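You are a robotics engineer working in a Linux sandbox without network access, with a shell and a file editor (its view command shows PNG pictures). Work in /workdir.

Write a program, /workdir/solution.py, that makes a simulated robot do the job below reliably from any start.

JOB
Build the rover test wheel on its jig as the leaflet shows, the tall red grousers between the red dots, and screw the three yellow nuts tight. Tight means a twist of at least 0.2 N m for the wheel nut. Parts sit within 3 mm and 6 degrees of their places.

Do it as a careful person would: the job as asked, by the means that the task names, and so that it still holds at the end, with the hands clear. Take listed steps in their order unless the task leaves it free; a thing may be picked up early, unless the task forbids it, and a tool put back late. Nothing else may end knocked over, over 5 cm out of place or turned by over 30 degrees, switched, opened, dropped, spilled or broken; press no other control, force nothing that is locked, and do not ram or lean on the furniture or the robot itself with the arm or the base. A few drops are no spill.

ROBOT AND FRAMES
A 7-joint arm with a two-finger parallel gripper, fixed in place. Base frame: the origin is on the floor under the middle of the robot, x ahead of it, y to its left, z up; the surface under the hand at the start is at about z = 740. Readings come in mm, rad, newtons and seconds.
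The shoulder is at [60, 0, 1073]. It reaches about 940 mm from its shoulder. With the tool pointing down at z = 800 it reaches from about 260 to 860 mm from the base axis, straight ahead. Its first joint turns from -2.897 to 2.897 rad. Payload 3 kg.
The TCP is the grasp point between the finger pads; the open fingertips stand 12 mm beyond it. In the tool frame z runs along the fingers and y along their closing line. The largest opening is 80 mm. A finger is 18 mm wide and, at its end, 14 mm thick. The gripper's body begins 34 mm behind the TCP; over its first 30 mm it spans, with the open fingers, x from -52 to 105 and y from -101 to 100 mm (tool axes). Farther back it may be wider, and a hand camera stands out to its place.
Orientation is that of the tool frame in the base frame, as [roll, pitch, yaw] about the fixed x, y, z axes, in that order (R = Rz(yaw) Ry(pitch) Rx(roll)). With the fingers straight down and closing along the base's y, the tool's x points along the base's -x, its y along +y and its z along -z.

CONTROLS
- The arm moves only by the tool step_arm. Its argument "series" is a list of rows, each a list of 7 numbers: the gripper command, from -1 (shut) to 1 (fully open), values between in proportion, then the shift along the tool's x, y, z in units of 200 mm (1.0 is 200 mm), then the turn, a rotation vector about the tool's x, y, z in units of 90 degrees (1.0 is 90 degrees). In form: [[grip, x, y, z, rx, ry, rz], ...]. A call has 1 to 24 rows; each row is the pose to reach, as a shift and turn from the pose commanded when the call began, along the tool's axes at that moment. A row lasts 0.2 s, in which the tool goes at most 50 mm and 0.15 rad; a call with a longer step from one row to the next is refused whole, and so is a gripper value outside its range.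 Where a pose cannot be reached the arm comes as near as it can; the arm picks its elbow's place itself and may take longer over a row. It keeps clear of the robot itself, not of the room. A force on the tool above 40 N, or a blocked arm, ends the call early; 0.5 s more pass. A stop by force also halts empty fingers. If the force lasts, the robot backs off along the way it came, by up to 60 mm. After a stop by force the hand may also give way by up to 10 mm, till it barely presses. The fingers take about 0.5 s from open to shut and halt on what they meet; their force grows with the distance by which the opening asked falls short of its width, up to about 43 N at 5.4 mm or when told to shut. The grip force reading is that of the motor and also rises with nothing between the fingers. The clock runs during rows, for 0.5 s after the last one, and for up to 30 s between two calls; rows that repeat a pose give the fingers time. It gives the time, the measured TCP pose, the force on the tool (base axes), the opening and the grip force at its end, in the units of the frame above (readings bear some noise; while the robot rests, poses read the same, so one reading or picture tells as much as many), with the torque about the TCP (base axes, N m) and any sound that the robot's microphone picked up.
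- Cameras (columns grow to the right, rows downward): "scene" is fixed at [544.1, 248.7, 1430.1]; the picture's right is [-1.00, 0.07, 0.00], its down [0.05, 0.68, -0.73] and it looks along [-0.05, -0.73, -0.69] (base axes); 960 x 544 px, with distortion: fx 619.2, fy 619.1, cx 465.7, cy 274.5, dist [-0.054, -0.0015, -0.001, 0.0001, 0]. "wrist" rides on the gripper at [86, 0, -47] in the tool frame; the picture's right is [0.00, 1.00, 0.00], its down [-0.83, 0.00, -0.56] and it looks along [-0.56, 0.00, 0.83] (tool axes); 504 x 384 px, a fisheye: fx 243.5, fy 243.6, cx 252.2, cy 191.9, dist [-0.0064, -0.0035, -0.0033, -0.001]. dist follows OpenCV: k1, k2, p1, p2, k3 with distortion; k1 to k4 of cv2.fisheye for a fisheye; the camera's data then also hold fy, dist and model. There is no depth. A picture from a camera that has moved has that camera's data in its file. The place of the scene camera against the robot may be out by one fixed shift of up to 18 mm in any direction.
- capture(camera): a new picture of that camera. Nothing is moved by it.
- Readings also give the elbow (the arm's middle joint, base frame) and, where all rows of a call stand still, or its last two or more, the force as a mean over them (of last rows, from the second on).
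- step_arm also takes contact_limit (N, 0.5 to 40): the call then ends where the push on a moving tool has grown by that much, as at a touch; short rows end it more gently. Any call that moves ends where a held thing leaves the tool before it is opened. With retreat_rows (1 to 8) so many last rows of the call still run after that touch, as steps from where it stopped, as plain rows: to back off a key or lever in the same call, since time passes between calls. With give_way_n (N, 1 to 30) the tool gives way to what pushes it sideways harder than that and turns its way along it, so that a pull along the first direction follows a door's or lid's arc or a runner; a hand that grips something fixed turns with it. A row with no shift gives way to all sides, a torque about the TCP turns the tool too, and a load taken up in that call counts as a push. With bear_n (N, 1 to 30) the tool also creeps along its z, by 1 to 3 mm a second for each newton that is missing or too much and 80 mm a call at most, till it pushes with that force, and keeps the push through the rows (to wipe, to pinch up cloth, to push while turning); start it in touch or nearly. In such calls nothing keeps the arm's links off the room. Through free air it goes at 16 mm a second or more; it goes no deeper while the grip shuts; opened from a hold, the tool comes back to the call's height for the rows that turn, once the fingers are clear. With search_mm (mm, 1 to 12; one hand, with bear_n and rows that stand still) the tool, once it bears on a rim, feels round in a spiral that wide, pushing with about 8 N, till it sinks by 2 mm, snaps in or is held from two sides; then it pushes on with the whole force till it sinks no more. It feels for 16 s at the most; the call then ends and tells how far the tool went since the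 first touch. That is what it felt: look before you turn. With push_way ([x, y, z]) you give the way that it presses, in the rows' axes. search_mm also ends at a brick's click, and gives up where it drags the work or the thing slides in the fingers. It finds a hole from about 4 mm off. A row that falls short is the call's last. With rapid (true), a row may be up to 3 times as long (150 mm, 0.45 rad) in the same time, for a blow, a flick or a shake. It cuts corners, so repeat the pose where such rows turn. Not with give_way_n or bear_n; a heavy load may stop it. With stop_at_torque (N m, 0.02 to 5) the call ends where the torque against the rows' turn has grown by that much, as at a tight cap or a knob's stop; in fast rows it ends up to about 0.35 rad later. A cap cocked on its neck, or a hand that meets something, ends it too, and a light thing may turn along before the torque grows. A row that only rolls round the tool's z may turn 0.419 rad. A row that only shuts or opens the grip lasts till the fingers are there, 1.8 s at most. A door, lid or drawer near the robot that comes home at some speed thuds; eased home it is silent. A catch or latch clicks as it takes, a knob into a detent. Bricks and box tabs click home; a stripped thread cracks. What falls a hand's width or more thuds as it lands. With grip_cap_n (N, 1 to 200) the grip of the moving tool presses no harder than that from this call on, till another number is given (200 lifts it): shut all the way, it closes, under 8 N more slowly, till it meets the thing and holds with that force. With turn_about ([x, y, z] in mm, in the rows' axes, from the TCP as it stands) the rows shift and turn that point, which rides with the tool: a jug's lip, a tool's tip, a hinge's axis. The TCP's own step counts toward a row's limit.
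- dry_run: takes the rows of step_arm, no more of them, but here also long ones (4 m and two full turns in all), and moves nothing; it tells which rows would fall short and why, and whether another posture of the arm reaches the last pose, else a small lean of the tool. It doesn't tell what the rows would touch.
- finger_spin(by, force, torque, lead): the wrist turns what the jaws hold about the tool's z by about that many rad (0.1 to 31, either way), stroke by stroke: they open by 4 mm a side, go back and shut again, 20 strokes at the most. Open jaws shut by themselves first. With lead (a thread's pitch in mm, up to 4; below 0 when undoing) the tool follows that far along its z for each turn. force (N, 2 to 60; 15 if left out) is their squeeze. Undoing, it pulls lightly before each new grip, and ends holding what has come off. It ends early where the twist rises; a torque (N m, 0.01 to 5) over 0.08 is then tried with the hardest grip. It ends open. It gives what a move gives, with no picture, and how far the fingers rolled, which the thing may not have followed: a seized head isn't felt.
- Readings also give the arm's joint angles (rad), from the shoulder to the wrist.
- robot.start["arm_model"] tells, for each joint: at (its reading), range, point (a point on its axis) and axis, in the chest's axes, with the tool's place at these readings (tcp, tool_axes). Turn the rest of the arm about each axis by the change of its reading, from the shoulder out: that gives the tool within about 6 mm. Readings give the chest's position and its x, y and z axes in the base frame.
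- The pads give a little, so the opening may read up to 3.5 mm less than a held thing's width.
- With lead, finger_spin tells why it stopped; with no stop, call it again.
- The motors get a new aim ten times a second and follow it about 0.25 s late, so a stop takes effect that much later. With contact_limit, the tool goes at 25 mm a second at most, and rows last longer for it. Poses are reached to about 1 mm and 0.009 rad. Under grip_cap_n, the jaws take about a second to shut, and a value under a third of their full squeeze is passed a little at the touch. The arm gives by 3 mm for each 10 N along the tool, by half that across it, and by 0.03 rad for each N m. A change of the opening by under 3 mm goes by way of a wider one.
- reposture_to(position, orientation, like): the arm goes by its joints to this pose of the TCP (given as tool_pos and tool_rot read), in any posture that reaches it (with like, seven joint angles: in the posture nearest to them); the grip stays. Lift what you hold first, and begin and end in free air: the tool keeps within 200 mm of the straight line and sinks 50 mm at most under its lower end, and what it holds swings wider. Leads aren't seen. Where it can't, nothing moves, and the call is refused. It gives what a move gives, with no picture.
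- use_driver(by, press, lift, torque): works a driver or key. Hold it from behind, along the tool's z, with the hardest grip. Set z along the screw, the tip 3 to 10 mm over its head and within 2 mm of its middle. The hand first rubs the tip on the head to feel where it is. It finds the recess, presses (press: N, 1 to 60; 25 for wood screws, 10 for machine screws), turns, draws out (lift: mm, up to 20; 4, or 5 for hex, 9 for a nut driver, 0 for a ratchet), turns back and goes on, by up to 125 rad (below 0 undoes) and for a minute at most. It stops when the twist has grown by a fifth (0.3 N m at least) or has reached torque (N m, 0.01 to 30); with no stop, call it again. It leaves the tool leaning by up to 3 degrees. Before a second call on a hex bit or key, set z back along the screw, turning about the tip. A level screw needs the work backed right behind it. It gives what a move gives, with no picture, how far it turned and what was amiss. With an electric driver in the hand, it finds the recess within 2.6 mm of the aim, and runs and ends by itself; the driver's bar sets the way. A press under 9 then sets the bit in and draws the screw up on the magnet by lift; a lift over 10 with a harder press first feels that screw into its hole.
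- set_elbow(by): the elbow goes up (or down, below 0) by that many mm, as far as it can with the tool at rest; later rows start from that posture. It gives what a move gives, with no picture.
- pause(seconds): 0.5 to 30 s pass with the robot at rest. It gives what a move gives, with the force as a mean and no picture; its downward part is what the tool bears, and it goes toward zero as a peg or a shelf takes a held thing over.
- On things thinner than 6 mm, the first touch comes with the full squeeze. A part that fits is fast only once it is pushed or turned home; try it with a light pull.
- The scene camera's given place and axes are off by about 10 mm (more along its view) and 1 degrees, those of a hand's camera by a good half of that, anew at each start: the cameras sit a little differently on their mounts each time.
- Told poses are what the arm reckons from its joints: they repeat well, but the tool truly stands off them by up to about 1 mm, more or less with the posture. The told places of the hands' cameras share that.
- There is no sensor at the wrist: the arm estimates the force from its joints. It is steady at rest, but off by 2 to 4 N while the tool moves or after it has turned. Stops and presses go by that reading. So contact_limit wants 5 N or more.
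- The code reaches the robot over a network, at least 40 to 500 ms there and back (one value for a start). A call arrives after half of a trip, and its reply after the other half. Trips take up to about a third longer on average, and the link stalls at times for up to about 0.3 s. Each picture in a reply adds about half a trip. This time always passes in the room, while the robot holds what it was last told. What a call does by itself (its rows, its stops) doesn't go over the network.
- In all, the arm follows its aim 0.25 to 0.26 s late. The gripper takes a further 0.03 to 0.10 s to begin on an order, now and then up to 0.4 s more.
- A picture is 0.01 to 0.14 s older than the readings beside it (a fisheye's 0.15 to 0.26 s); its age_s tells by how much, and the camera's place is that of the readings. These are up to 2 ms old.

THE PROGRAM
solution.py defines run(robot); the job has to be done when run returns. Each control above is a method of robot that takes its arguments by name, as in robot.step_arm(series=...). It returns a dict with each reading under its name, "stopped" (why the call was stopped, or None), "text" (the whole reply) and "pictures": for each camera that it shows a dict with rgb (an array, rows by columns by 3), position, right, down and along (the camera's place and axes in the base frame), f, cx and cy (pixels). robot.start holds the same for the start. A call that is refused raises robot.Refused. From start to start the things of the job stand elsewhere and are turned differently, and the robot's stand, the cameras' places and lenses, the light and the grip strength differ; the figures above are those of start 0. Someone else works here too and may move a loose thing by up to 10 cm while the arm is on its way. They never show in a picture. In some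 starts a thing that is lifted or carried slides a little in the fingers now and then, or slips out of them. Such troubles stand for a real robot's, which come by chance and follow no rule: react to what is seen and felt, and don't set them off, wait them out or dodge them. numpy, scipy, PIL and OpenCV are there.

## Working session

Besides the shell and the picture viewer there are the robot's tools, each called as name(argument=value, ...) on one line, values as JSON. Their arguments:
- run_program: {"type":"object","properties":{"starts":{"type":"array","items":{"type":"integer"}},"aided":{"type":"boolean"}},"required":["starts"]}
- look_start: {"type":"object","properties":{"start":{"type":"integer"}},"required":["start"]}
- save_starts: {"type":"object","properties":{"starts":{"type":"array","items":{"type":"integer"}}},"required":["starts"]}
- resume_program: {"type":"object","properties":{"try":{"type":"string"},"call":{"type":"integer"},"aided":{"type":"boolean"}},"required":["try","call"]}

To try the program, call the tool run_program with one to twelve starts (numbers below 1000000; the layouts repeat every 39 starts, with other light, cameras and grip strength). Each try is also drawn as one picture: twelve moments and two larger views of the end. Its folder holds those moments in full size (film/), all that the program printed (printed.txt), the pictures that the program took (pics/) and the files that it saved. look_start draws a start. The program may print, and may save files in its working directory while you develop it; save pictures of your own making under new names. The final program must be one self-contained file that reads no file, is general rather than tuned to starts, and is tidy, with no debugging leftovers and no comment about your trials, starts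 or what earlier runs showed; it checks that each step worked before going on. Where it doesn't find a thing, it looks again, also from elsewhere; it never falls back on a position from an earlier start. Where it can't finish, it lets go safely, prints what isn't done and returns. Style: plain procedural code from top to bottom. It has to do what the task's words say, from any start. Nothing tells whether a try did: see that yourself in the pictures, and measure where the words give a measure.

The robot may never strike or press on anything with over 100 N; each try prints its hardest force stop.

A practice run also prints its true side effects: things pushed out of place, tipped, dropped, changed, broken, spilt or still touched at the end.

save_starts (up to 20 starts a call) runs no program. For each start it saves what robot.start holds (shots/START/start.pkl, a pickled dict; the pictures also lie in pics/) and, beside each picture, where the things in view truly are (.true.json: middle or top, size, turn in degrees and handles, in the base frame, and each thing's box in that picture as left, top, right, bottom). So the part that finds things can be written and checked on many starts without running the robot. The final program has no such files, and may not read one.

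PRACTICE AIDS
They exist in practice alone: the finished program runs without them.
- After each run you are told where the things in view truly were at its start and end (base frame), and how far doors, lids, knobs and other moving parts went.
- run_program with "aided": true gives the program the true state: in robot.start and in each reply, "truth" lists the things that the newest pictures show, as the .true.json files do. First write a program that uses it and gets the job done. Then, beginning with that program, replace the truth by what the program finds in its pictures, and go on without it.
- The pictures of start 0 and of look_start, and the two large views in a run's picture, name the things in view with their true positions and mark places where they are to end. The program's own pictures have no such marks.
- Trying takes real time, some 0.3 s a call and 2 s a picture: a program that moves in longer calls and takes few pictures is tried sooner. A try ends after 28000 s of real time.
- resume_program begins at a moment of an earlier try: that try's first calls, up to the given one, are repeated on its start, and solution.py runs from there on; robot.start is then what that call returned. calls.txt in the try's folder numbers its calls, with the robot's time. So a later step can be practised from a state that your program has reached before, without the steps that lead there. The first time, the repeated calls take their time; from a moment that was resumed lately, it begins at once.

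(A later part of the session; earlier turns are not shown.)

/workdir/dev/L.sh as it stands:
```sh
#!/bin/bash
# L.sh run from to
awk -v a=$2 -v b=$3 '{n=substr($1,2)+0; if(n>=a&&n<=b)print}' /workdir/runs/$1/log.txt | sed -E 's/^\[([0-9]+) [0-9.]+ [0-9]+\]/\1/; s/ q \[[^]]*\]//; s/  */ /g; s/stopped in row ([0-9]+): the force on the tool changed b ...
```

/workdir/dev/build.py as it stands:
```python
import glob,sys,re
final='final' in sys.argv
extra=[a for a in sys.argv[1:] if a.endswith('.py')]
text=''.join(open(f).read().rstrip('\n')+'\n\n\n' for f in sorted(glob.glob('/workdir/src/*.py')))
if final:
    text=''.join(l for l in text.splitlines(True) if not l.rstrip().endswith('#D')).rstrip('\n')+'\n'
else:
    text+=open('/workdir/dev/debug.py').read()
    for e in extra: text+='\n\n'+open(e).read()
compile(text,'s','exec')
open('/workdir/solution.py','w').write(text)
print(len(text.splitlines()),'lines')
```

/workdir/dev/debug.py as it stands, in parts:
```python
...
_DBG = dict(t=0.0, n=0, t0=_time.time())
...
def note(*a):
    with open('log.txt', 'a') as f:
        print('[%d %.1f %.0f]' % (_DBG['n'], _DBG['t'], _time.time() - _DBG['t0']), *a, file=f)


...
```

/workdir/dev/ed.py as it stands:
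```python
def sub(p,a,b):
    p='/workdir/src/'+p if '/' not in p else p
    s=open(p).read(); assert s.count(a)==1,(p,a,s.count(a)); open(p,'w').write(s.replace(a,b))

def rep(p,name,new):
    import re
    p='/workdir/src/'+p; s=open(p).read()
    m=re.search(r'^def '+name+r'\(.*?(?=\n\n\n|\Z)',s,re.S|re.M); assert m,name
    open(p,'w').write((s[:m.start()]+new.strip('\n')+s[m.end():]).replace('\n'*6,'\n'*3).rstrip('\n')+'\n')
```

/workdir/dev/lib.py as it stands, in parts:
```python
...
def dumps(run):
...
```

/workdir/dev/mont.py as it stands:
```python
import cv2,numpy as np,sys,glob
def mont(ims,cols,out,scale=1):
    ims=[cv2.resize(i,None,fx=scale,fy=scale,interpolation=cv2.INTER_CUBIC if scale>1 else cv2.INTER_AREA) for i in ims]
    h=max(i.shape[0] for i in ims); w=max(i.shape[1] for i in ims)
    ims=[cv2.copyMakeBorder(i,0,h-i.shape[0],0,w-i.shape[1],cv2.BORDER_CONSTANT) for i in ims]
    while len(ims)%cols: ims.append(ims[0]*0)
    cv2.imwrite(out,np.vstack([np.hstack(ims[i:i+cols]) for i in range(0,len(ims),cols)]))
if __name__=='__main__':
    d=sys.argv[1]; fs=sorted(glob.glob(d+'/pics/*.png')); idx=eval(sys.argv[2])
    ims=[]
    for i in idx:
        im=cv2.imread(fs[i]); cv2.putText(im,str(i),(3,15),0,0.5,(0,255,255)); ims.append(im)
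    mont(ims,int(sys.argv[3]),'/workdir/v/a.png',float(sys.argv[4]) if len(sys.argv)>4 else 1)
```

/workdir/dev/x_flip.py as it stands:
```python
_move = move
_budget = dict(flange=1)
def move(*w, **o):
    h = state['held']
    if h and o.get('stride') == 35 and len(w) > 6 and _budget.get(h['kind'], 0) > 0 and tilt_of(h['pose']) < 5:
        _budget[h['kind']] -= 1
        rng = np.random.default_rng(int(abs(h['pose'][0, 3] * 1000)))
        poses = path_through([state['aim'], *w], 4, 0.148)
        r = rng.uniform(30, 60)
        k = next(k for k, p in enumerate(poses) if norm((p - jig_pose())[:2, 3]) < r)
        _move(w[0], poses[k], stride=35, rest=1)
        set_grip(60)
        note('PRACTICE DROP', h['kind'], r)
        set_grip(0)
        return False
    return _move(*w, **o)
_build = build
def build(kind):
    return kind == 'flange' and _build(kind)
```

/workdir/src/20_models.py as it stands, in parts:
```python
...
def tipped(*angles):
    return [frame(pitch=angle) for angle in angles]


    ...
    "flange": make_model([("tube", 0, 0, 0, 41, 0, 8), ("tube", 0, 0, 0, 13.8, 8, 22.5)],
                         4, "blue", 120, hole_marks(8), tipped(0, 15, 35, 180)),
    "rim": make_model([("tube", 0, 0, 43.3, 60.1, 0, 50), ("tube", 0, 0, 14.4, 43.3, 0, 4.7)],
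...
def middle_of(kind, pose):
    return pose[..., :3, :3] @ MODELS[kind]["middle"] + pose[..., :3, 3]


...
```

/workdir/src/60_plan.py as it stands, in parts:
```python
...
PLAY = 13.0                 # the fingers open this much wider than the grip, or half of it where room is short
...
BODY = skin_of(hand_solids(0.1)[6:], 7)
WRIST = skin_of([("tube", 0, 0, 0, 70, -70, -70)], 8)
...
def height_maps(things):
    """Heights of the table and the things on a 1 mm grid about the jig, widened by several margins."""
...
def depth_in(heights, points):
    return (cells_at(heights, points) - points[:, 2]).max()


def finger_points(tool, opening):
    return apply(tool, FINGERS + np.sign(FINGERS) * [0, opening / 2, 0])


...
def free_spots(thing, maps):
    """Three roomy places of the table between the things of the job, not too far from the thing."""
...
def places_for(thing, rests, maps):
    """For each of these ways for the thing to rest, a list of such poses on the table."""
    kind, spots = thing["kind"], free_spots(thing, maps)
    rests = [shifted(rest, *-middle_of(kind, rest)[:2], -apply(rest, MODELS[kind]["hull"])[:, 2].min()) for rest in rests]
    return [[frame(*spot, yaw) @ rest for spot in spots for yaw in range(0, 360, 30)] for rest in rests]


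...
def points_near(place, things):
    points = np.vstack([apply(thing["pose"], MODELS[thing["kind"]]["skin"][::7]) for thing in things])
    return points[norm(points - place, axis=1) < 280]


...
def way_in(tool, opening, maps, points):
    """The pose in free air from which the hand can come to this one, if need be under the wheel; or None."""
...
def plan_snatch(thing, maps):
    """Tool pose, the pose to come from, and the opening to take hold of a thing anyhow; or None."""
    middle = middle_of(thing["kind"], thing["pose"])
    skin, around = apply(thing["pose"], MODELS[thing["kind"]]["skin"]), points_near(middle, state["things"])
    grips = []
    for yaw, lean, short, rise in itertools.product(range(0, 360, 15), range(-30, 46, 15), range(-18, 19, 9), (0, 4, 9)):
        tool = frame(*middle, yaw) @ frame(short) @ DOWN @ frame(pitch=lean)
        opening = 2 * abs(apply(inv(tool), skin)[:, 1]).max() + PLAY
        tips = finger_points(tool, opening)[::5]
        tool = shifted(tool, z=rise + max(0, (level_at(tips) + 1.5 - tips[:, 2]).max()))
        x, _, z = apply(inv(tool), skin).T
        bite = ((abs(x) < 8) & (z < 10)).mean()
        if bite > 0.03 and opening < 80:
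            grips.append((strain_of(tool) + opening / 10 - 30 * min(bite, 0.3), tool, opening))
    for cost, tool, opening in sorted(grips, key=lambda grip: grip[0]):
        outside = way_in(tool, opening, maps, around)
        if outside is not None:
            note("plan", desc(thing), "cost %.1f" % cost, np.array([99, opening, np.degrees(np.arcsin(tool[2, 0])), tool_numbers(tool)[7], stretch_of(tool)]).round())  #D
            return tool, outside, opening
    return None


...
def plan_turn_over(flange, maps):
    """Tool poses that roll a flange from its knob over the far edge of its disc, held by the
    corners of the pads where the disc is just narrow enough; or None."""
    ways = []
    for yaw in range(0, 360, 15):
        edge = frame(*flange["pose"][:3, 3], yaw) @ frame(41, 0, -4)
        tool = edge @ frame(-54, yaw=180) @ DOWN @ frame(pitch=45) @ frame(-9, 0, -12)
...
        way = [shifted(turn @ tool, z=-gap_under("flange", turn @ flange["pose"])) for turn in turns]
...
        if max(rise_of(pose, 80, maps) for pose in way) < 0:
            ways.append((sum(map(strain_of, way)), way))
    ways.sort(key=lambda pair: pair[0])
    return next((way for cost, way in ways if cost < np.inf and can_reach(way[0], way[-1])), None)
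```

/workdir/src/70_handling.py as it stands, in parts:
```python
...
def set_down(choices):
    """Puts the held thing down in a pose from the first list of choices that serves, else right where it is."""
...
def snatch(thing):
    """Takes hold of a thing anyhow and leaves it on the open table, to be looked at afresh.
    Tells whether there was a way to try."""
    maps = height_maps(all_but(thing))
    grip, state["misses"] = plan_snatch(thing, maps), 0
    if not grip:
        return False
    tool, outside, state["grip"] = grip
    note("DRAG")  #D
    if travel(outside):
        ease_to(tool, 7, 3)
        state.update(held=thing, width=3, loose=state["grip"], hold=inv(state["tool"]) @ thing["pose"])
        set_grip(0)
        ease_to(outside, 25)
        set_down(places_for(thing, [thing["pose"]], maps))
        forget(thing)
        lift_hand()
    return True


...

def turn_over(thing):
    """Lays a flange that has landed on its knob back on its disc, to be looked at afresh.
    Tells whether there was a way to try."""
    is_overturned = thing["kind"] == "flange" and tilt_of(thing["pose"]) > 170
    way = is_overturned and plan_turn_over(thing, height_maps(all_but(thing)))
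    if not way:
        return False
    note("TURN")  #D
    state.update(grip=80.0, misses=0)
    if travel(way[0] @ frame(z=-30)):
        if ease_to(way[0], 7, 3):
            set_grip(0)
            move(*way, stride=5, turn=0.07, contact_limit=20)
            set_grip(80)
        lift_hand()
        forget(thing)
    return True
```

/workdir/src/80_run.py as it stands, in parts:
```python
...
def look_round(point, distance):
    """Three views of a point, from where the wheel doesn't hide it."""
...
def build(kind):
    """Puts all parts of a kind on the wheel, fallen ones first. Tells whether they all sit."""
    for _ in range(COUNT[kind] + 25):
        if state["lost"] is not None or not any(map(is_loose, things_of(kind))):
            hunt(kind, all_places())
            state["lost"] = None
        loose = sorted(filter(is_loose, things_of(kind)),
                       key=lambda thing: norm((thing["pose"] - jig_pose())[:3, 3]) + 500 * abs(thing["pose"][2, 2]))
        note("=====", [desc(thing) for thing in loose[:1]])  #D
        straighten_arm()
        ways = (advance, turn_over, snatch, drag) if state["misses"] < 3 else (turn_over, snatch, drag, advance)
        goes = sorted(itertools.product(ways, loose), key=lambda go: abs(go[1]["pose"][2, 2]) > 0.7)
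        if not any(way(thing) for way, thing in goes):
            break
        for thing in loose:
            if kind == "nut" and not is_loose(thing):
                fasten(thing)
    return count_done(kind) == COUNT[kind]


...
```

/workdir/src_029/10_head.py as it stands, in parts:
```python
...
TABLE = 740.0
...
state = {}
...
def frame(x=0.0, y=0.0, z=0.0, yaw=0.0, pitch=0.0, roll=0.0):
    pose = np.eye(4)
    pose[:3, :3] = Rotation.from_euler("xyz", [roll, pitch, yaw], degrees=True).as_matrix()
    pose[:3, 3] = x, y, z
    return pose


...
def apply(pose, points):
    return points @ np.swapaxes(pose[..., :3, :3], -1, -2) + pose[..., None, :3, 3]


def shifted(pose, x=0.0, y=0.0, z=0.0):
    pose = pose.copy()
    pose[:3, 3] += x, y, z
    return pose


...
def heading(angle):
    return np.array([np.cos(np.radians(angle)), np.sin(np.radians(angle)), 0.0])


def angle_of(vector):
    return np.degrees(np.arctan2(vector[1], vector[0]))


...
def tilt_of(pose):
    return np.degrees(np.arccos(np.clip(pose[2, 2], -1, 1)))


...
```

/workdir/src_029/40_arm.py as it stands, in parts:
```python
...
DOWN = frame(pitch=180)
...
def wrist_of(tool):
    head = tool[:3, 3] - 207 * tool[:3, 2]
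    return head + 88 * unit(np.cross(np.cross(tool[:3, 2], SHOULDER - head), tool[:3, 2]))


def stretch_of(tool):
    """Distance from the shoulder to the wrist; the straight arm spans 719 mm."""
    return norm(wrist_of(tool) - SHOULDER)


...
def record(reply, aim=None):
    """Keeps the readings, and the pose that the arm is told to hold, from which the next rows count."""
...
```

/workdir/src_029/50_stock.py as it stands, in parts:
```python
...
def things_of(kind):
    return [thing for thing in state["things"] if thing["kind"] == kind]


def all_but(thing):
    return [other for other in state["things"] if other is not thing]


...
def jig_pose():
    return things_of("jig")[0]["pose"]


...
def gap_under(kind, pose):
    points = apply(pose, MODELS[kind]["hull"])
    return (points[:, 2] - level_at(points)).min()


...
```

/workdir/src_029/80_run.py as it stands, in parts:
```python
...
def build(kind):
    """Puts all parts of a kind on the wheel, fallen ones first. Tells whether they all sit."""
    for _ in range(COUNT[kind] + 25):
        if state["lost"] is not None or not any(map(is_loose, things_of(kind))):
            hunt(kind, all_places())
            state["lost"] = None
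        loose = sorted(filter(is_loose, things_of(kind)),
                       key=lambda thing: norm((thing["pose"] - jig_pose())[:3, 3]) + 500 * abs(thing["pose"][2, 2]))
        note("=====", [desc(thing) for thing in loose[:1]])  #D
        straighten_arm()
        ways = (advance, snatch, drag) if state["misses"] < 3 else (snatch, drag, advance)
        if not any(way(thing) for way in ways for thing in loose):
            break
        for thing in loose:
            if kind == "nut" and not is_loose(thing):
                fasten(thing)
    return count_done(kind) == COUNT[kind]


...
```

```bash
cd /workdir && python3 - <<'EOF'
exec(open('dev/ed.py').read())
sub('20_models.py','tipped(0, 15, 35, 180))','tipped(0, 15, 35, 58, 80, 120, 155, 180))')
sub('60_plan.py','range(-30, 46, 15), range(-18, 19, 9), (0, 4, 9)):','range(-30, 46, 15), range(-24, 25, 8), (0, 4, 9)):')
sub('60_plan.py','''        opening = 2 * abs(apply(inv(tool), skin)[:, 1]).max() + PLAY
''','''        width = 2 * abs(apply(inv(tool), skin)[:, 1]).max()
        opening = min(width + PLAY, 80)
''')
sub('60_plan.py','if bite > 0.03 and opening < 80:','if bite > 0.03 and width < 84:')
EOF
python3 dev/build.py dev/x_flip.py; cat dev/t30.py; sed -n 1,60p dev/lib.py
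```

```text
1775 lines
from lib import *
import lib
lib.can_reach=lambda *a: True
for run in ('025_start16','025_start22'):
    D=dumps(run); n=max(D); state.update(D[n])
    th=[t for t in state['things'] if t['kind'] in LENGTH and is_loose(t) and tilt_of(t['pose'])>45][0]
    print(run,desc(th),'jig',desc(things_of('jig')[0]),'dist from shoulder',norm((th['pose'][:3,3]-SHOULDER)[:2]), 'stretch', stretch_of(frame(*middle_of(th['kind'],th['pose'])+[0,0,12])@DOWN))
    for t in state['things']:
        if t['kind'] in('leaflet','keeper','board'): print('  ',desc(t))
    t0=time.time(); plan_drag(th,height_maps(all_but(th))); print(time.time()-t0)
p=jig_pose()[:3,3]+[0,0,70]
for l in (-20,20): print(l,(view_pose(p,48,240,l)@CAMERA)[:3,3]-p)
import glob,pickle,json,time,sys
for _f in sorted(glob.glob('/workdir/src/*.py')): exec(compile(open(_f).read(),_f,'exec'))
from mont import mont
np.set_printoptions(precision=2,suppress=True,linewidth=200)
state.update(camera_shift=np.zeros(3),mount=np.zeros(6))
def draw(view,things,scale=2,crop=None,gamma=0.7):
    im=(255*(view['image'][...,::-1]/255)**gamma).astype(np.uint8)
    im=cv2.resize(im,None,fx=scale,fy=scale,interpolation=cv2.INTER_CUBIC)
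    for t in things:
        P,_=visible_edges(t['kind'],t['pose'],view['camera'][:3,3],[o for o in things if o is not t])
        for u in project(view,apply(t['pose'],P)):
            cv2.circle(im,tuple(((u+.5)*scale-.5).round().astype(int).tolist()),1 if scale>=2 else 0,(0,255,0) if pixels_at(view['free'],u) else (255,0,255),-1)
    if crop:
        c=project(view,middle_of(things[0]['kind'],things[0]['pose']))*scale
        im=cv2.getRectSubPix(im,(crop,crop),(float(c[0]),float(c[1])))
    return im
def desc(t):
    p=t['pose']; return '%s %s yaw %.1f tilt %.1f q %.2f'%(t['kind'],middle_of(t['kind'],p).round(2),angle_of(p[:,0]),tilt_of(p),t.get('quality',0))
def load_pic(path):
    p=json.load(open(path[:-4]+'.json')); p={k:(np.array(v) if isinstance(v,list) else v) for k,v in p.items()}
    p['rgb']=cv2.imread(path)[...,::-1].copy(); return p
def pics(run,cam='wrist'): return [load_pic(f) for f in sorted(glob.glob(f'/workdir/runs/{run}/pics/*_{cam}.png'))]
def note(*a): print(*a)
def deg(step): return np.r_[step[:3], np.degrees(step[3:])].round(2)
def truth(n):
    return json.load(open(f'/workdir/shots/{n%39}/pics/000_scene.true.json'))['things']
def dumps(run):
    out={}
    with open(f'/workdir/runs/{run}/views.pkl','rb') as f:
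        while True:
            try: d=pickle.load(f)
            except EOFError: break
            out[d['n']]=d
    fs=[f for f in sorted(glob.glob(f'/workdir/runs/{run}/pics/*.png'),key=lambda f:int(f.split('/')[-1].split('_')[0])) if '/000_' not in f]
    for d,f in zip(out.values(),fs): d['file']=f
    return out
def view_at(D,n):
    state.update(D[n]); return make_view(load_pic(D[n]['file']),D[n]['opening'])
```

```bash
cd /workdir/dev && cat > t35.py <<'EOF'
from lib import *
import lib
lib.can_reach=lambda *a: True
for run,n0 in (('030_start33',60),('030_start26',84),('030_start5',62)):
    D=dumps(run); n=max(k for k in D if k<n0-20); state.update(D[n])
    tr=[t for k in D if k<n0 and D[k]['truth'] for t in D[k]['truth'] if t['name']=='hub flange'][-1]
    state['things']=[t for t in state['things'] if t['kind']!='flange']
    th=dict(kind='flange',pose=frame(*tr['centre'][:2],TABLE+22.5,pitch=180),seat=None); state['things'].append(th)
    maps=height_maps(all_but(th))
    t0=time.time(); g=plan_snatch(th,maps); print(time.time()-t0, g and (g[0][:3,3]-th['pose'][:3,3]))
    for spot in free_spots(th,maps):
        t2=dict(th,pose=frame(*spot[:2],TABLE+22.5,pitch=180))
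        t0=time.time(); w=plan_turn_over(t2,maps); print(spot, w and sum(map(strain_of,w)), time.time()-t0)
for run in sorted(glob.glob('/workdir/runs/027_*'))+sorted(glob.glob('/workdir/runs/029_*')):
    run=run.split('/')[-1]
    D=dumps(run); n=min(k for k in D if 'ground' in D[k]); state.update(D[n])
    th=things_of('flange')[0]; maps=height_maps(all_but(th))
    print(run,[plan_turn_over(dict(th,pose=frame(*spot[:2],TABLE+22.5,pitch=180)),maps) is not None for spot in free_spots(th,maps)])
EOF
python3 t35.py
```

```text
plan flange [227.   798.   751.25] yaw 180.0 tilt 180.0 q 0.00 cost 5.9 [ 99.  80. -15. -84. 678.]
2.2948977947235107 [-16.97 -16.97  -3.08]
[ 45.94 656.46 739.78] None 0.13825130462646484
[-14.06 536.46 739.78] 55.82565124364679 0.1509385108947754
[ 45.94 616.46 739.78] None 0.13897943496704102
plan flange [ 99.   723.   751.25] yaw 180.0 tilt 180.0 q 0.00 cost 4.6 [ 99.  80.  -0.  89. 629.]
3.1572606563568115 [-16.97 -16.97  -9.  ]
[ 95.05 496.49 739.8 ] None 0.15191364288330078
[115.05 456.49 739.8 ] 63.94567276189417 0.14854121208190918
[-124.95  576.49  739.8 ] 51.74349094309751 0.15186071395874023
plan flange [219.   750.   751.25] yaw 180.0 tilt 180.0 q 0.00 cost 4.6 [ 99.  80.  -0. -82. 667.]
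3.451021909713745 [-16.97 -16.97   1.  ]
[224.75 477.2  739.98] 35.99999992674361 0.18589091300964355
[184.75 497.2  739.98] 57.36833410880542 0.17875933647155762
[144.75 497.2  739.98] None 0.16525745391845703
027_start12 [True, True, True]
027_start26 [False, True, True]
027_start28 [False, False, False]
027_start29 [False, False, False]
027_start30 [False, True, False]
027_start31 [True, True, False]
027_start35 [True, False, False]
027_start37 [True, True, False]
027_start38 [True, True, True]
027_start5 [True, True, False]
029_start10 [False, False, True]
029_start13 [True, False, True]
029_start15 [True, True, True]
029_start18 [True, True, True]
029_start2 [False, False, True]
029_start20 [False, False, False]
029_start33 [False, True, False]
029_start8 [False, False, False]
```

```bash
cd /workdir && cat >> dev/x_flip.py <<'EOF'
_straighten = straighten_arm
class _Enough(Exception): pass
def straighten_arm():
    if _time.time() - _DBG['t0'] > 500: raise _Enough
    _straighten()
_run = run
def run(robot):
    try: _run(robot)
    except _Enough: pass
    move(frame(*state['aim'][:2, 3] * 0.8, 1100, angle_of(state['aim'][:, 0]) + 180) @ DOWN)
EOF
python3 dev/build.py dev/x_flip.py
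```

```text
1785 lines
```

run_program(starts=[10,33,26,5], aided=true)

```text
start 10: the program ran to its end; ended at 172 s after 81 calls; force stops 0; side effects: none; picture: runs/031_start10/film.png
truly, at the start (base frame, mm): hub flange middle [30.0, 776.0, 752.0], turned 12.0 degrees; slotted rim middle [-21.0, 449.0, 765.0], turned -38.0 degrees; tall grouser middle [188.0, 627.0, 768.0], turned 84.0 degrees; low grouser middle [135.0, 626.0, 768.0], turned 84.0 degrees; low grouser middle [239.0, 616.0, 768.0], turned 84.0 degrees; tall grouser middle [246.0, 688.0, 768.0], turned 84.0 degrees; low grouser middle [142.0, 693.0, 768.0], turned 84.0 degrees; low grouser middle [194.0, 688.0, 768.0], turned 84.0 degrees; tall grouser middle [149.0, 765.0, 768.0], turned 84.0 degrees; low grouser middle [200.0, 754.0, 768.0], turned 84.0 degrees; low grouser middle [252.0, 749.0, 768.0], turned 84.0 degrees; keeper disc middle [-164.0, 710.0, 748.0], turned 0.0 degrees; wheel nut middle [125.0, 556.0, 759.0], turned 174.0 degrees; wheel nut middle [184.0, 570.0, 759.0], turned 31.0 degrees; wheel nut middle [235.0, 545.0, 759.0], turned 174.0 degrees; parts board middle [191.0, 655.0, 748.0], turned -6.0 degrees
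truly, at the end (base frame, mm): hub flange middle [-15.0, 637.0, 782.0], turned 0.0 degrees; slotted rim middle [-21.0, 449.0, 765.0], turned -38.0 degrees; tall grouser middle [188.0, 627.0, 768.0], turned 84.0 degrees; low grouser middle [135.0, 628.0, 768.0], turned 83.0 degrees; low grouser middle [239.0, 616.0, 768.0], turned 84.0 degrees; tall grouser middle [246.0, 688.0, 768.0], turned 84.0 degrees; low grouser middle [142.0, 693.0, 768.0], turned 84.0 degrees; low grouser middle [194.0, 688.0, 768.0], turned 84.0 degrees; tall grouser middle [149.0, 765.0, 768.0], turned 84.0 degrees; low grouser middle [200.0, 754.0, 768.0], turned 84.0 degrees; low grouser middle [252.0, 749.0, 768.0], turned 84.0 degrees; keeper disc middle [-164.0, 710.0, 748.0], turned 0.0 degrees; wheel nut middle [93.0, 505.0, 751.0], turned -18.0 degrees; wheel nut middle [184.0, 570.0, 759.0], turned 31.0 degrees; wheel nut middle [235.0, 545.0, 759.0], turned 174.0 degrees; parts board middle [191.0, 655.0, 748.0], turned -6.0 degrees
Not done: 1 of 1 slotted rim
Not done: 3 of 3 tall grousers
Not done: 6 of 6 low grousers
Not done: 1 of 1 keeper disc
Not done: 3 of 3 tight wheel nuts

start 33: the program ran to its end; ended at 170 s after 82 calls; force stops 0; side effects: none; picture: runs/031_start33/film.png
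truly, at the start (base frame, mm): hub flange middle [117.0, 776.0, 752.0], turned -105.0 degrees; slotted rim middle [147.0, 465.0, 765.0], turned 69.0 degrees; tall grouser middle [371.0, 537.0, 768.0], turned 85.0 degrees; low grouser middle [319.0, 536.0, 768.0], turned 85.0 degrees; low grouser middle [422.0, 528.0, 768.0], turned 85.0 degrees; tall grouser middle [428.0, 600.0, 768.0], turned 85.0 degrees; low grouser middle [324.0, 603.0, 768.0], turned 85.0 degrees; low grouser middle [376.0, 598.0, 768.0], turned 85.0 degrees; tall grouser middle [330.0, 675.0, 768.0], turned 85.0 degrees; low grouser middle [381.0, 665.0, 768.0], turned 85.0 degrees; low grouser middle [433.0, 661.0, 768.0], turned 85.0 degrees; keeper disc middle [-76.0, 653.0, 748.0], turned -10.0 degrees; wheel nut middle [310.0, 466.0, 759.0], turned 175.0 degrees; wheel nut middle [365.0, 461.0, 759.0], turned 175.0 degrees; wheel nut middle [420.0, 457.0, 759.0], turned 175.0 degrees
truly, at the end (base frame, mm): hub flange middle [185.0, 637.0, 782.0], turned -120.0 degrees; slotted rim middle [147.0, 465.0, 765.0], turned 69.0 degrees; tall grouser middle [371.0, 537.0, 768.0], turned 85.0 degrees; low grouser middle [319.0, 536.0, 768.0], turned 85.0 degrees; low grouser middle [422.0, 528.0, 768.0], turned 85.0 degrees; tall grouser middle [428.0, 600.0, 768.0], turned 85.0 degrees; low grouser middle [324.0, 603.0, 768.0], turned 85.0 degrees; low grouser middle [376.0, 598.0, 768.0], turned 85.0 degrees; tall grouser middle [330.0, 675.0, 768.0], turned 85.0 degrees; low grouser middle [381.0, 665.0, 768.0], turned 85.0 degrees; low grouser middle [433.0, 661.0, 768.0], turned 85.0 degrees; keeper disc middle [-76.0, 653.0, 748.0], turned -10.0 degrees; wheel nut middle [310.0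, 466.0, 759.0], turned 175.0 degrees; wheel nut middle [365.0, 461.0, 759.0], turned 175.0 degrees; wheel nut middle [420.0, 457.0, 759.0], turned 175.0 degrees; parts board middle [373.0, 566.0, 748.0], turned -5.0 degrees
Not done: 1 of 1 slotted rim
Not done: 3 of 3 tall grousers
Not done: 6 of 6 low grousers
Not done: 1 of 1 keeper disc
Not done: 3 of 3 tight wheel nuts

start 26: the program ran to its end; ended at 540 s after 204 calls; force stops 0; side effects: none; picture: runs/031_start26/film.png
truly, at the start (base frame, mm): hub flange middle [6.0, 761.0, 752.0], turned 67.0 degrees; slotted rim middle [-64.0, 433.0, 765.0], turned -116.0 degrees; tall grouser middle [248.0, 604.0, 768.0], turned 104.0 degrees; low grouser middle [199.0, 586.0, 768.0], turned 104.0 degrees; low grouser middle [300.0, 611.0, 768.0], turned 104.0 degrees; tall grouser middle [282.0, 682.0, 768.0], turned 104.0 degrees; low grouser middle [182.0, 651.0, 768.0], turned 104.0 degrees; low grouser middle [233.0, 664.0, 768.0], turned 104.0 degrees; tall grouser middle [165.0, 721.0, 768.0], turned 104.0 degrees; low grouser middle [216.0, 729.0, 768.0], turned 104.0 degrees; low grouser middle [267.0, 741.0, 768.0], turned 104.0 degrees; keeper disc middle [-196.0, 677.0, 748.0], turned -120.0 degrees; wheel nut middle [228.0, 518.0, 759.0], turned -170.0 degrees; wheel nut middle [266.0, 530.0, 759.0], turned -166.0 degrees; wheel nut middle [320.0, 543.0, 759.0], turned -166.0 degrees; sample tin middle [405.0, 552.0, 757.0], turned 7.0 degrees
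truly, at the end (base frame, mm): hub flange middle [-113.0, 485.0, 752.0], turned 62.0 degrees; slotted rim middle [-32.0, 390.0, 765.0], turned -104.0 degrees; tall grouser middle [248.0, 604.0, 768.0], turned 104.0 degrees; low grouser middle [199.0, 586.0, 768.0], turned 104.0 degrees; low grouser middle [300.0, 611.0, 768.0], turned 104.0 degrees; tall grouser middle [282.0, 682.0, 768.0], turned 104.0 degrees; low grouser middle [182.0, 651.0, 768.0], turned 104.0 degrees; low grouser middle [233.0, 664.0, 768.0], turned 104.0 degrees; tall grouser middle [165.0, 721.0, 768.0], turned 104.0 degrees; low grouser middle [216.0, 729.0, 768.0], turned 104.0 degrees; low grouser middle [267.0, 741.0, 768.0], turned 104.0 degrees; keeper disc middle [-196.0, 677.0, 748.0], turned -120.0 degrees; wheel nut middle [228.0, 518.0, 759.0], turned -170.0 degrees; wheel nut middle [266.0, 530.0, 759.0], turned -166.0 degrees; wheel nut middle [320.0, 543.0, 759.0], turned -166.0 degrees

start 5: the program ran to its end; ended at 184 s after 88 calls; force stops 0; side effects: none; picture: runs/031_start5/film.png
truly, at the start (base frame, mm): hub flange middle [223.0, 769.0, 752.0], turned -96.0 degrees; slotted rim middle [-16.0, 563.0, 765.0], turned 165.0 degrees; tall grouser middle [402.0, 587.0, 768.0], turned 104.0 degrees; low grouser middle [353.0, 570.0, 768.0], turned 104.0 degrees; low grouser middle [454.0, 594.0, 768.0], turned 104.0 degrees; tall grouser middle [437.0, 665.0, 768.0], turned 104.0 degrees; low grouser middle [337.0, 635.0, 768.0], turned 104.0 degrees; low grouser middle [388.0, 647.0, 768.0], turned 104.0 degrees; tall grouser middle [320.0, 705.0, 768.0], turned 104.0 degrees; low grouser middle [372.0, 712.0, 768.0], turned 104.0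 degrees; low grouser middle [422.0, 724.0, 768.0], turned 104.0 degrees; keeper disc middle [-20.0, 735.0, 748.0], turned 46.0 degrees; wheel nut middle [366.0, 500.0, 759.0], turned -166.0 degrees; wheel nut middle [420.0, 513.0, 759.0], turned -166.0 degrees; wheel nut middle [479.0, 546.0, 759.0], turned -52.0 degrees
truly, at the end (base frame, mm): hub flange middle [185.0, 637.0, 782.0], turned 0.0 degrees; slotted rim middle [-16.0, 563.0, 765.0], turned 165.0 degrees; tall grouser middle [402.0, 587.0, 768.0], turned 104.0 degrees; low grouser middle [353.0, 570.0, 768.0], turned 104.0 degrees; low grouser middle [454.0, 594.0, 768.0], turned 104.0 degrees; tall grouser middle [437.0, 665.0, 768.0], turned 104.0 degrees; low grouser middle [337.0, 635.0, 768.0], turned 104.0 degrees; low grouser middle [388.0, 647.0, 768.0], turned 104.0 degrees; tall grouser middle [320.0, 705.0, 768.0], turned 104.0 degrees; low grouser middle [372.0, 712.0, 768.0], turned 104.0 degrees; low grouser middle [422.0, 724.0, 768.0], turned 104.0 degrees; keeper disc middle [-20.0, 735.0, 748.0], turned 46.0 degrees; wheel nut middle [366.0, 500.0, 759.0], turned -166.0 degrees; wheel nut middle [420.0, 513.0, 759.0], turned -166.0 degrees; wheel nut middle [479.0, 546.0, 759.0], turned -52.0 degrees
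Not done: 1 of 1 slotted rim
Not done: 3 of 3 tall grousers
Not done: 6 of 6 low grousers
Not done: 1 of 1 keeper disc
Not done: 3 of 3 tight wheel nuts
```

```bash
cd /workdir && cat > dev/F.sh <<'EOF'
#!/bin/bash
for d in /workdir/runs/$1_*; do echo "== $(basename $d)"; grep -E "found flange|DROP|TRUE hub|TURN|DRAG|plan |left the tool|limit at" $d/log.txt | sed -n 4,${2:-24}p | sed -E 's/^\[([0-9]+) [0-9.]+ [0-9]+\]/\1/; s/in tool.*//; s/  */ /g; s/flange //; s/yaw [-0-9.]+ //; s/plan .*cost/plan/; s/\. \[.*left the tool.*/LEFT/; s/\.0//g' | tr '\n' ';' | cut -c1-1300; echo; done
EOF
chmod +x dev/F.sh; dev/F.sh 031
```

```text
== 031_start10
32 PRACTICE DROP 38.890039054334885;38 TRUE hub [108, 579, 758] tilt 0 ;54 found [107.73 580.18 757.5 ] tilt 0.1 q 0.81;54 plan 11.3 [ 28. 34. -15. 6. 476.];65 TRUE hub [-14, 638, 874] tilt 0 ;72 TRUE hub [-15, 637, 782] tilt 0 ;

== 031_start26
32 PRACTICE DROP 59.39952084542746;38 TRUE hub [-39, 793, 752] tilt 180 ;55 found [-38.69 792.41 751.46] tilt 179.5 q 0.85;55 plan inf None;55 plan inf None;55 plan inf None;55 plan inf None;55 plan inf None;55 plan 4.9 [ 99. 80. -0. -24. 696.];55 DRAG;64 TRUE hub [-126, 577, 776] tilt 178 ;70 TRUE hub [-125, 576, 752] tilt 180 ;87 found [-125.25 575.53 751.46] tilt 179.5 q 0.86;89 plan inf None;89 plan inf None;89 plan inf None;89 plan inf None;89 plan inf None;89 TURN;100 TRUE hub [-146, 511, 752] tilt 180 ;117 found [-145.51 511.18 751.35] tilt 180 q 0.85;

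== 031_start33
31 LEFT;32 PRACTICE DROP 45.84363353541765;38 TRUE hub [119, 777, 752] tilt 0 ;55 found [120.17 775.94 750.47] tilt 0.3 q 0.84;55 plan 2.5 [ 28. 40. 0. -26. 698.];66 TRUE hub [185, 637, 874] tilt 1 ;73 TRUE hub [185, 637, 782] tilt 0 ;

== 031_start5
33 PRACTICE DROP 336810968490542;40 TRUE hub [243, 723, 757] tilt 8 ;57 found [2432 723. 755.81] tilt 7.9 q 0.79;57 plan 2.8 [ 28. 40. -5. 110. 688.];71 TRUE hub [185, 637, 873] tilt 0 ;78 TRUE hub [185, 637, 782] tilt 0 ;
```

```bash
cd /workdir && dev/L.sh 031_start26 56 67 130; dev/L.sh 031_start26 90 96 130;  dev/F.sh 031 70 | sed -n 4,5p | sed 's/[0-9]* plan inf None;//g' | cut -c400-; grep -n -A7 TURN runs/031_start26/log.txt | sed -n 10,30p | cut -c1-170
```

```text
56 . [-27.1 771.2 841.9] F [-3.7 1.3 -0.5] op 80.1 0.0 
57 . [-27.0 771.7 777.1] F [0.6 -0.7 -0.6] op 80.1 0.1 
58 . [-26.6 771.7 762.5] F [-0.1 -1.3 1.3] op 80.1 0.1 
59 . [-26.6 771.7 762.6] F [0.4 -1.2 1.6] op 74.1 43.3 
60 . [-26.5 771.7 842.8] F [-0.3 1.6 -2.3] op 74.1 42.4 
61 . [-109.3 629.4 842.9] F [0.8 2.1 -1.9] op 74.1 41.9 
62 . [-125.3 601.6 786.3] F [-0.6 1.9 -2.3] op 74.1 42.0 
63 . [-125.3 601.6 786.6] F [-0.7 1.9 -2.2] op 74.1 42.2 
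64 TRUE hub flange [-126.0 577.0 776.0] yaw 98.0 tilt 178 in tool [-24.6 -0.4 10.6]
64 hold *0.82 [-0.7 0.2 -0.2 1.9] 0.82 [-0.6 0.2 -0.3 2. ] 0.82 [-0.8 -0. -0.1 1.9] 0.82 [-0.8 0.2 -0.1 1.9] 0.82 [-0.8 0.2 -0.1 1
65 . [-125.3 600.8 762.1] F [0.3 -0.5 1.8] op 73.8 41.7 TOUCH r15 
66 . [-125.3 600.8 762.1] F [0.3 -0.3 1.7] op 80.1 0.0 
66 LOST flange [-124.94 576.47 750.6 ] yaw 148.6 tilt 179.5 q 0.00
67 . [-124.7 600.7 811.4] F [0.7 -1.5 -1.9] op 80.1 0.0 
90 . [-114.6 601.4 969.3] F [-0.4 0.0 0.3] op 80.1 0.0 
91 . [-111.9 622.6 782.5] F [1.2 -1.0 -2.0] op 80.1 0.1 
92 . [-117.8 603.5 760.4] F [0.0 0.4 1.5] op 80.1 0.0 
93 . [-117.7 603.7 760.7] F [0.2 0.2 1.2] op 0.0 33.0 
94 . [-130.5 557.3 806.6] F [-0.4 -0.7 -0.2] op 0.0 33.6 
95 . [-143.4 509.0 803.0] F [-1.1 0.4 0.4] op 0.0 33.2 
96 . [-143.6 509.0 802.8] F [-0.9 -0.4 0.2] op 80.1 0.2 

plan 4.6 [ 99. 80. -0. -55. 500.];119 DRAG;129 TRUE hub [-142, 485, 752] tilt 180 ;146 found [-141.46 484.46 751.47] tilt 179.6 q 0.87;146 TURN;158 TRUE hub [-113, 485, 752] tilt 180 ;195 found [-112.5 484.77 751.38] tilt 179.4 q 0.85;
211:[146 393.1 478] TURN
212-[147 409.2 483]     . [-180.7, 485.3, 888.8] F [-1.2, -0.4, -0.9] op 80.1 0.0 q [ 2.2  0.4 -0.   1.9 -0.6  1.2 -0.2]  
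213-[148 411.6 485]     . [-190.0, 484.3, 781.6] F [-0.5, -1.2, -0.2] op 80.1 0.0 q [ 2.2  0.7  0.   1.8 -0.7  1.2 -0.5]  
214-[149 414.5 487]     . [-169.5, 483.9, 760.9] F [-0.5, 1.2, 0.8] op 80.1 0.0 q [ 2.2  0.8  0.   1.8 -0.7  1.2 -0.5]  
215-[150 415.7 488]     . [-169.5, 484.3, 761.1] F [0.3, 1.5, -0.1] op 0.0 33.3 q [ 2.2  0.8  0.   1.8 -0.7  1.2 -0.5]  
216-[151 420.7 493]     . [-122.7, 484.7, 807.3] F [-0.8, -0.3, -0.4] op 0.0 33.7 q [ 1.   0.6  0.8  2.4  0.1  0.3 -1.5]  
217-[152 424.0 496]     . [-71.5, 484.5, 803.3] F [-1.1, 1.2, 1.1] op 0.0 33.3 q [ 0.4  1.1  1.1  2.4  0.1  0.4 -1.9]  
218-[153 425.2 498]     . [-71.6, 484.4, 803.9] F [-0.3, 0.8, 1.4] op 80.1 0.0 q [ 0.4  1.1  1.1  2.4  0.1  0.4 -1.9]  
```

```bash
cd /workdir && python3 - <<'EOF'
exec(open('dev/ed.py').read())
sub('60_plan.py','frame(-54, yaw=180)','frame(-44, 0, -1.5, 180)')
EOF
cat > dev/mkres.py <<'EOF'
# mkres.py run n body -> dev/x_res.py
import sys,pickle,base64,zlib
run,n=sys.argv[1],int(sys.argv[2])
with open(f'/workdir/runs/{run}/views.pkl','rb') as f:
    while True:
        d=pickle.load(f)
        if d['n']>=n: break
d.pop('truth'); print('dump',d['n'])
open('/workdir/dev/x_res.py','w').write('import pickle,base64,zlib\ndef run(robot):\n    state.update(pickle.loads(zlib.decompress(base64.b64decode(%r))),robot=robot)\n    record(robot.start)\n'%base64.b64encode(zlib.compress(pickle.dumps(d)))+''.join('    '+l+'\n' for l in sys.stdin.read().splitlines()))
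EOF
python3 dev/mkres.py 031_start26 87 <<'EOF'
th=dict(kind='flange',pose=frame(-125.25,575.53,762.7,pitch=180),seat=None); state['things'].append(th)
turn_over(th)
look_round(middle_of('flange',th['pose']),240)
EOF
python3 dev/build.py dev/x_res.py; grep -E "^\[(87|88|89) " runs/031_start26/log.txt | grep " \. " | cut -c1-60; grep -n "reposture" runs/031_start26/calls.txt
```

```text
dump 87
1763 lines
[88 225.4 279]     . [-120.4, 565.0, 969.9] F [0.3, -1.4, -0
[89 227.7 281]     . [-120.5, 565.0, 969.8] F [-0.8, -0.9, -
1:1 3.3 s reposture_to
93:93 227.7 s reposture_to
125:125 320.7 s reposture_to
```

resume_program(try="031_start26", call=93, aided=true)

```text
start 26: the program crashed; ended at 232 s after 3 calls; force stops 0; side effects: none; picture: runs/032_start26/film.png
truly, at the start (base frame, mm): hub flange middle [6.0, 761.0, 752.0], turned 67.0 degrees; slotted rim middle [-64.0, 433.0, 765.0], turned -116.0 degrees; tall grouser middle [248.0, 604.0, 768.0], turned 104.0 degrees; low grouser middle [199.0, 586.0, 768.0], turned 104.0 degrees; low grouser middle [300.0, 611.0, 768.0], turned 104.0 degrees; tall grouser middle [282.0, 682.0, 768.0], turned 104.0 degrees; low grouser middle [182.0, 651.0, 768.0], turned 104.0 degrees; low grouser middle [233.0, 664.0, 768.0], turned 104.0 degrees; tall grouser middle [165.0, 721.0, 768.0], turned 104.0 degrees; low grouser middle [216.0, 729.0, 768.0], turned 104.0 degrees; low grouser middle [267.0, 741.0, 768.0], turned 104.0 degrees; keeper disc middle [-196.0, 677.0, 748.0], turned -120.0 degrees; wheel nut middle [228.0, 518.0, 759.0], turned -170.0 degrees; wheel nut middle [266.0, 530.0, 759.0], turned -166.0 degrees; wheel nut middle [320.0, 543.0, 759.0], turned -166.0 degrees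; sample tin middle [405.0, 552.0, 757.0], turned 7.0 degrees
truly, at the end (base frame, mm): hub flange middle [-125.0, 576.0, 752.0], turned 98.0 degrees; slotted rim middle [-64.0, 433.0, 765.0], turned -116.0 degrees; tall grouser middle [248.0, 604.0, 768.0], turned 104.0 degrees; low grouser middle [199.0, 586.0, 768.0], turned 104.0 degrees; low grouser middle [300.0, 611.0, 768.0], turned 104.0 degrees; tall grouser middle [282.0, 682.0, 768.0], turned 104.0 degrees; low grouser middle [182.0, 651.0, 768.0], turned 104.0 degrees; low grouser middle [233.0, 664.0, 768.0], turned 104.0 degrees; tall grouser middle [165.0, 721.0, 768.0], turned 104.0 degrees; low grouser middle [216.0, 729.0, 768.0], turned 104.0 degrees; low grouser middle [267.0, 741.0, 768.0], turned 104.0 degrees; keeper disc middle [-196.0, 677.0, 748.0], turned -120.0 degrees; wheel nut middle [228.0, 518.0, 759.0], turned -170.0 degrees; wheel nut middle [266.0, 530.0, 759.0], turned -166.0 degrees; wheel nut middle [320.0, 543.0, 759.0], turned -166.0 degrees; wheel leaflet middle [23.0, 935.0, 873.0], turned -1.0 degrees
Traceback (most recent call last):
  File "solution.py", line 1763, in run
    look_round(middle_of('flange',th['pose']),240)
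    ~~~~~~~~~~^^^^^^^^^^^^^^^^^^^^^^^^^^^^^^^^^^^^
  File "solution.py", line 1520, in look_round
    return look_at(point, *[(turn, distance) for turn in turns])
  File "solution.py", line 1510, in look_at
    views.append(look())
                 ~~~~^^
  File "solution.py", line 762, in look
    note_view(reply)  #D
    ~~~~~~~~~^^^^^^^
  File "solution.py", line 1747, in note_view
    pickle.dump(dict(n=_DBG['n'], truth=r.get('truth'), **{k: x for k, x in state.items() if k != 'robot'}), f)
                ~~~~^^^^^^^^^^^^^^^^^^^^^^^^^^^^^^^^^^^^^^^^^^^^^^^^^^^^^^^^^^^^^^^^^^^^^^^^^^^^^^^^^^^^^^^
TypeError: dict() got multiple values for keyword argument 'n'
```

```bash
cd /workdir && r=$(ls -t runs | head -1); echo $r; dev/L.sh $r 0 14 130 | grep -vE "TRUE [^h]"
```

```text
032_start26
0 . [-120.5 564.9 969.9] F [-0.8 -0.9 -1.0] op 80.1 0.0 
1 . [-127.1 579.7 927.3] F [1.1 -3.5 -0.1] op 80.1 0.0 
2 . [-127.1 579.7 927.4] F [1.0 -3.4 -0.4] op 80.1 0.0 
```

```bash
cd /workdir/dev && sed -i "s/d.pop('truth'); print('dump',d\['n'\])/d.pop('truth'); print('dump',d.pop('n'))/" mkres.py && cat > t36.py <<'EOF'
from lib import *
def why(flange,maps):
    out=[]
    for yaw in range(0,360,15):
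        edge = frame(*flange["pose"][:3, 3], yaw) @ frame(41, 0, -4)
        tool = edge @ frame(-44,0,-1.5,180) @ DOWN @ frame(pitch=45) @ frame(-9, 0, -12)
        turns = [edge @ frame(pitch=angle) @ inv(edge) for angle in range(0, 101, 10)]
        way = [shifted(turn @ tool, z=-gap_under("flange", turn @ flange["pose"])) for turn in turns]
        way.append(shifted(way[-1], *15 * heading(yaw)[:2], -5))
        s=''
        for name,f in (('f',lambda t:depth_in(maps[1],finger_points(t,80))+.5),('b',lambda t:depth_in(maps[4],apply(t,BODY))+3),('w',lambda t:depth_in(maps[12],WRIST+wrist_of(t))),('s',lambda t:stretch_of(t)-715)):
            v=[f(t) for t in way]
            if max(v)>0: s+='%s%d@%d'%(name,max(v),np.argmax(v))
        out.append(s or 'OK')
    print(' '.join(out))
D=dumps('031_start26'); state.update(D[87]); why(dict(pose=frame(-125.25,575.53,762.7,pitch=180)),height_maps(state['things']))
for run in ('027_start28','027_start29','029_start20','029_start8'):
    D=dumps(run); n=min(k for k in D if 'ground' in D[k]); state.update(D[n])
    th=things_of('flange')[0]; maps=height_maps(all_but(th))
    for spot in free_spots(th,maps)[:2]: print(run,(spot-jig_pose()[:3,3]).round(),end=' '); why(dict(pose=frame(*spot[:2],TABLE+22.5,pitch=180)),maps)
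EOF
python3 t36.py
```

```text
b37@11 b105@11 b109@11 b41@11 b52@11s12@11 b24@0s47@11 b38@0s70@11 b34@0w15@0s80@11 b34@0w5@0s75@11 b34@0s57@11 b47@0s26@11 b24@0 b29@0 b47@0 b43@0 b5@11 b33@0 f1@11b5@11 b54@11 b54@11w14@11 b54@11 b54@11 f1@11b47@10 b48@11
027_start28 [-140.   60.    0.] b53@11s10@0 b48@10 b53@11s32@11 b8@11s87@11 b84@11s134@11 b113@11w25@11s171@11 b121@11w44@11s195@11 b116@11w31@11s205@11 b93@11w7@0s199@11 b51@0s179@11 b53@0w4@1s146@11 b48@0w14@0s102@11 b39@0w2@0s49@11 b53@0 b35@0 b5@11s38@0 b5@11s72@0 b7@0s99@0 b21@0s116@0 b53@11w18@11s123@0 b48@10s119@0 b52@11s105@0 b110@11s80@0 b96@10s48@0
027_start28 [-180.   80.    0.] b23@11s47@0 b20@11s6@0 b5@11s53@11 b45@11s109@11 b107@11w14@11s158@11 b129@11w64@11s197@11 b137@11w84@11s223@11 b133@11w70@11s236@11 b106@11w23@11s233@11 b27@11s215@11 b10@0w30@0s183@11 b5@11w16@0s140@11 b5@11w5@0s87@11 b5@11s29@11 b5@11s22@0 b5@11s62@0 b5@11s97@0 b43@0s126@0 b57@0s145@0 b47@0w15@11s154@0 b20@11w2@11s152@0 b27@11s139@0 b110@11s116@0 b110@11w1@11s84@0
027_start29 [-140.    0.    0.] b105@11 b65@9 b55@11 b52@11 b54@11 b54@11 b54@11 b5@0 b57@0 b70@0 b60@0 b55@0 b60@0 b55@0 b60@0 b70@0 b57@0 b36@11 b54@11 b54@11 b50@11 b52@11 b55@11 b64@9
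027_start29 [-140.   40.    0.] b60@9 b52@11 b52@11 b54@11 b45@10 b54@11 b54@11 b43@0 b70@0 b48@0 b48@0 b60@0 b60@0 b39@0 b43@0 b61@0 b9@11 b36@11 b50@11 b50@11 b54@11 b47@10 b90@10 b109@11
029_start20 [-140.  -80.    0.] f34@0b45@11 f20@0b81@10 b110@11 f4@10b106@11 f11@11b53@11 f11@11b40@9 f11@11b51@11 f6@11b55@11 f7@11b55@11 f11@11b51@11 f11@11b62@0 f11@11b35@0 b26@0 b52@0 f24@0b52@0 f34@0b26@0 f29@0b35@0 f22@0b57@0 b39@0 b46@10 b55@11 b51@11 f24@0b55@11 f32@0b53@11
029_start20 [-60. 140.   0.] b16@0s110@11 b29@0s141@11 b25@0w8@0s159@11 b25@0w15@0s163@11 b66@0s152@11 b44@0s127@11 b39@0s90@11 b66@0s43@11 b66@0 b35@0 b48@0 b71@0s11@0 b5@11s42@0 b55@11s66@0 b55@11s79@0 b51@11w16@11s82@0 b55@11s74@0 b48@10s55@0 b53@11s28@0 b106@11 b106@11 b53@11 b48@10s15@11 b36@9s67@11
029_start8 [-140.  -40.    0.] b100@10 b105@11s3@11 b56@11s37@11 f28@0b53@11s60@11 f25@0b48@10s69@11 b40@9s65@11 b39@0s46@11 b39@0s15@11 b39@0 b39@0 f22@0b71@0 f28@0b48@0 f28@0b38@0 b65@0 b65@0 f1@11b39@0 f11@11b43@0 f11@11b66@0 f9@11b71@0 b55@11 f6@11b54@11 f11@11b45@10 f11@11b45@11 f11@11b48@10
029_start8 [-120.   60.    0.] f51@11b48@10s42@11 b41@11s90@11 b52@11s129@11 b28@5s155@11 b37@3w15@0s167@11 b53@0w10@0s164@11 b80@0s147@11 b66@0s116@11 b53@0s74@11 b84@0s23@11 b84@0 b84@0 b53@0 b71@0s29@0 b80@0s57@0 b53@0s77@0 b37@3w13@11s85@0 b43@11s84@0 b55@11s71@0 b54@11s48@0 f51@11b52@11s18@0 b51@10 b101@10 b100@10
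```

```bash
cd /workdir && python3 - <<'EOF'
exec(open('dev/ed.py').read())
rep('60_plan.py','plan_turn_over','''
def plan_scoop(thing, maps):
    """Like plan_snatch, for a flange that stands on its knob: the hand leans far enough to turn it over
    afterwards, and pushes the open fingers onto the disc, which is a little too wide for them."""
    if thing["kind"] == "flange" and tilt_of(thing["pose"]) > 170:
        top = thing["pose"][:3, 3]
        tools = [frame(*top, yaw) @ frame(18, 0, -4.5) @ DOWN @ frame(pitch=50) for yaw in range(0, 360, 10)]
        for tool in sorted(tools, key=strain_of):
            outside = way_in(tool, 80, maps, points_near(top, all_but(thing)))
            if outside is not None:
                note("TURN")  #D
                return tool, outside, 80
    return None
''')
s=open('src/70_handling.py').read(); open('src/70_handling.py','w').write(s[:s.index('\n\ndef turn_over')])
sub('70_handling.py','grip, state["misses"] = plan_snatch(thing, maps), 0','grip, state["misses"] = plan_scoop(thing, maps) or plan_snatch(thing, maps), 0')
sub('70_handling.py','''        set_down(places_for(thing, [thing["pose"]], maps))
''','''        set_down(places_for(thing, tipped(35, 58, 72) * (thing["kind"] == "flange") + [thing["pose"]], maps))
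''')
sub('70_handling.py','''    tool, outside, state["grip"] = grip
''','''    tool, outside, state["grip"] = grip
    state["cramped"].append(tool[:3, 3])
''')
sub('80_run.py','(advance, turn_over, snatch, drag) if state["misses"] < 3 else (turn_over, snatch, drag, advance)','(advance, snatch, drag) if state["misses"] < 3 else (snatch, drag, advance)')
EOF
python3 dev/mkres.py 031_start26 87 <<'EOF'
th=dict(kind='flange',pose=frame(-125.25,575.53,762.7,pitch=180),seat=None); state['things'].append(th)
snatch(th)
look_round(middle_of('flange',th['pose']),240)
EOF
python3 dev/build.py dev/x_res.py
```

```text
dump 87
1743 lines
```

resume_program(try="031_start26", call=93, aided=true)

```text
start 26: the program ran to its end; ended at 280 s after 26 calls; force stops 0; side effects: none; picture: runs/033_start26/film.png
truly, at the start (base frame, mm): hub flange middle [6.0, 761.0, 752.0], turned 67.0 degrees; slotted rim middle [-64.0, 433.0, 765.0], turned -116.0 degrees; tall grouser middle [248.0, 604.0, 768.0], turned 104.0 degrees; low grouser middle [199.0, 586.0, 768.0], turned 104.0 degrees; low grouser middle [300.0, 611.0, 768.0], turned 104.0 degrees; tall grouser middle [282.0, 682.0, 768.0], turned 104.0 degrees; low grouser middle [182.0, 651.0, 768.0], turned 104.0 degrees; low grouser middle [233.0, 664.0, 768.0], turned 104.0 degrees; tall grouser middle [165.0, 721.0, 768.0], turned 104.0 degrees; low grouser middle [216.0, 729.0, 768.0], turned 104.0 degrees; low grouser middle [267.0, 741.0, 768.0], turned 104.0 degrees; keeper disc middle [-196.0, 677.0, 748.0], turned -120.0 degrees; wheel nut middle [228.0, 518.0, 759.0], turned -170.0 degrees; wheel nut middle [266.0, 530.0, 759.0], turned -166.0 degrees; wheel nut middle [320.0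, 543.0, 759.0], turned -166.0 degrees; sample tin middle [405.0, 552.0, 757.0], turned 7.0 degrees
truly, at the end (base frame, mm): hub flange middle [-186.0, 538.0, 752.0], turned 68.0 degrees; slotted rim middle [-64.0, 433.0, 765.0], turned -116.0 degrees; tall grouser middle [248.0, 604.0, 768.0], turned 104.0 degrees; low grouser middle [199.0, 586.0, 768.0], turned 104.0 degrees; low grouser middle [300.0, 611.0, 768.0], turned 104.0 degrees; tall grouser middle [282.0, 682.0, 768.0], turned 104.0 degrees; low grouser middle [182.0, 651.0, 768.0], turned 104.0 degrees; low grouser middle [233.0, 664.0, 768.0], turned 104.0 degrees; tall grouser middle [165.0, 721.0, 768.0], turned 104.0 degrees; low grouser middle [216.0, 729.0, 768.0], turned 104.0 degrees; low grouser middle [267.0, 741.0, 768.0], turned 104.0 degrees; keeper disc middle [-196.0, 677.0, 748.0], turned -120.0 degrees; wheel nut middle [228.0, 518.0, 759.0], turned -170.0 degrees; wheel nut middle [266.0, 530.0, 759.0], turned -166.0 degrees; wheel nut middle [320.0, 543.0, 759.0], turned -166.0 degrees; folded orange t-shirt middle [-498.0, 776.0, 769.0], turned 1.0 degrees
```

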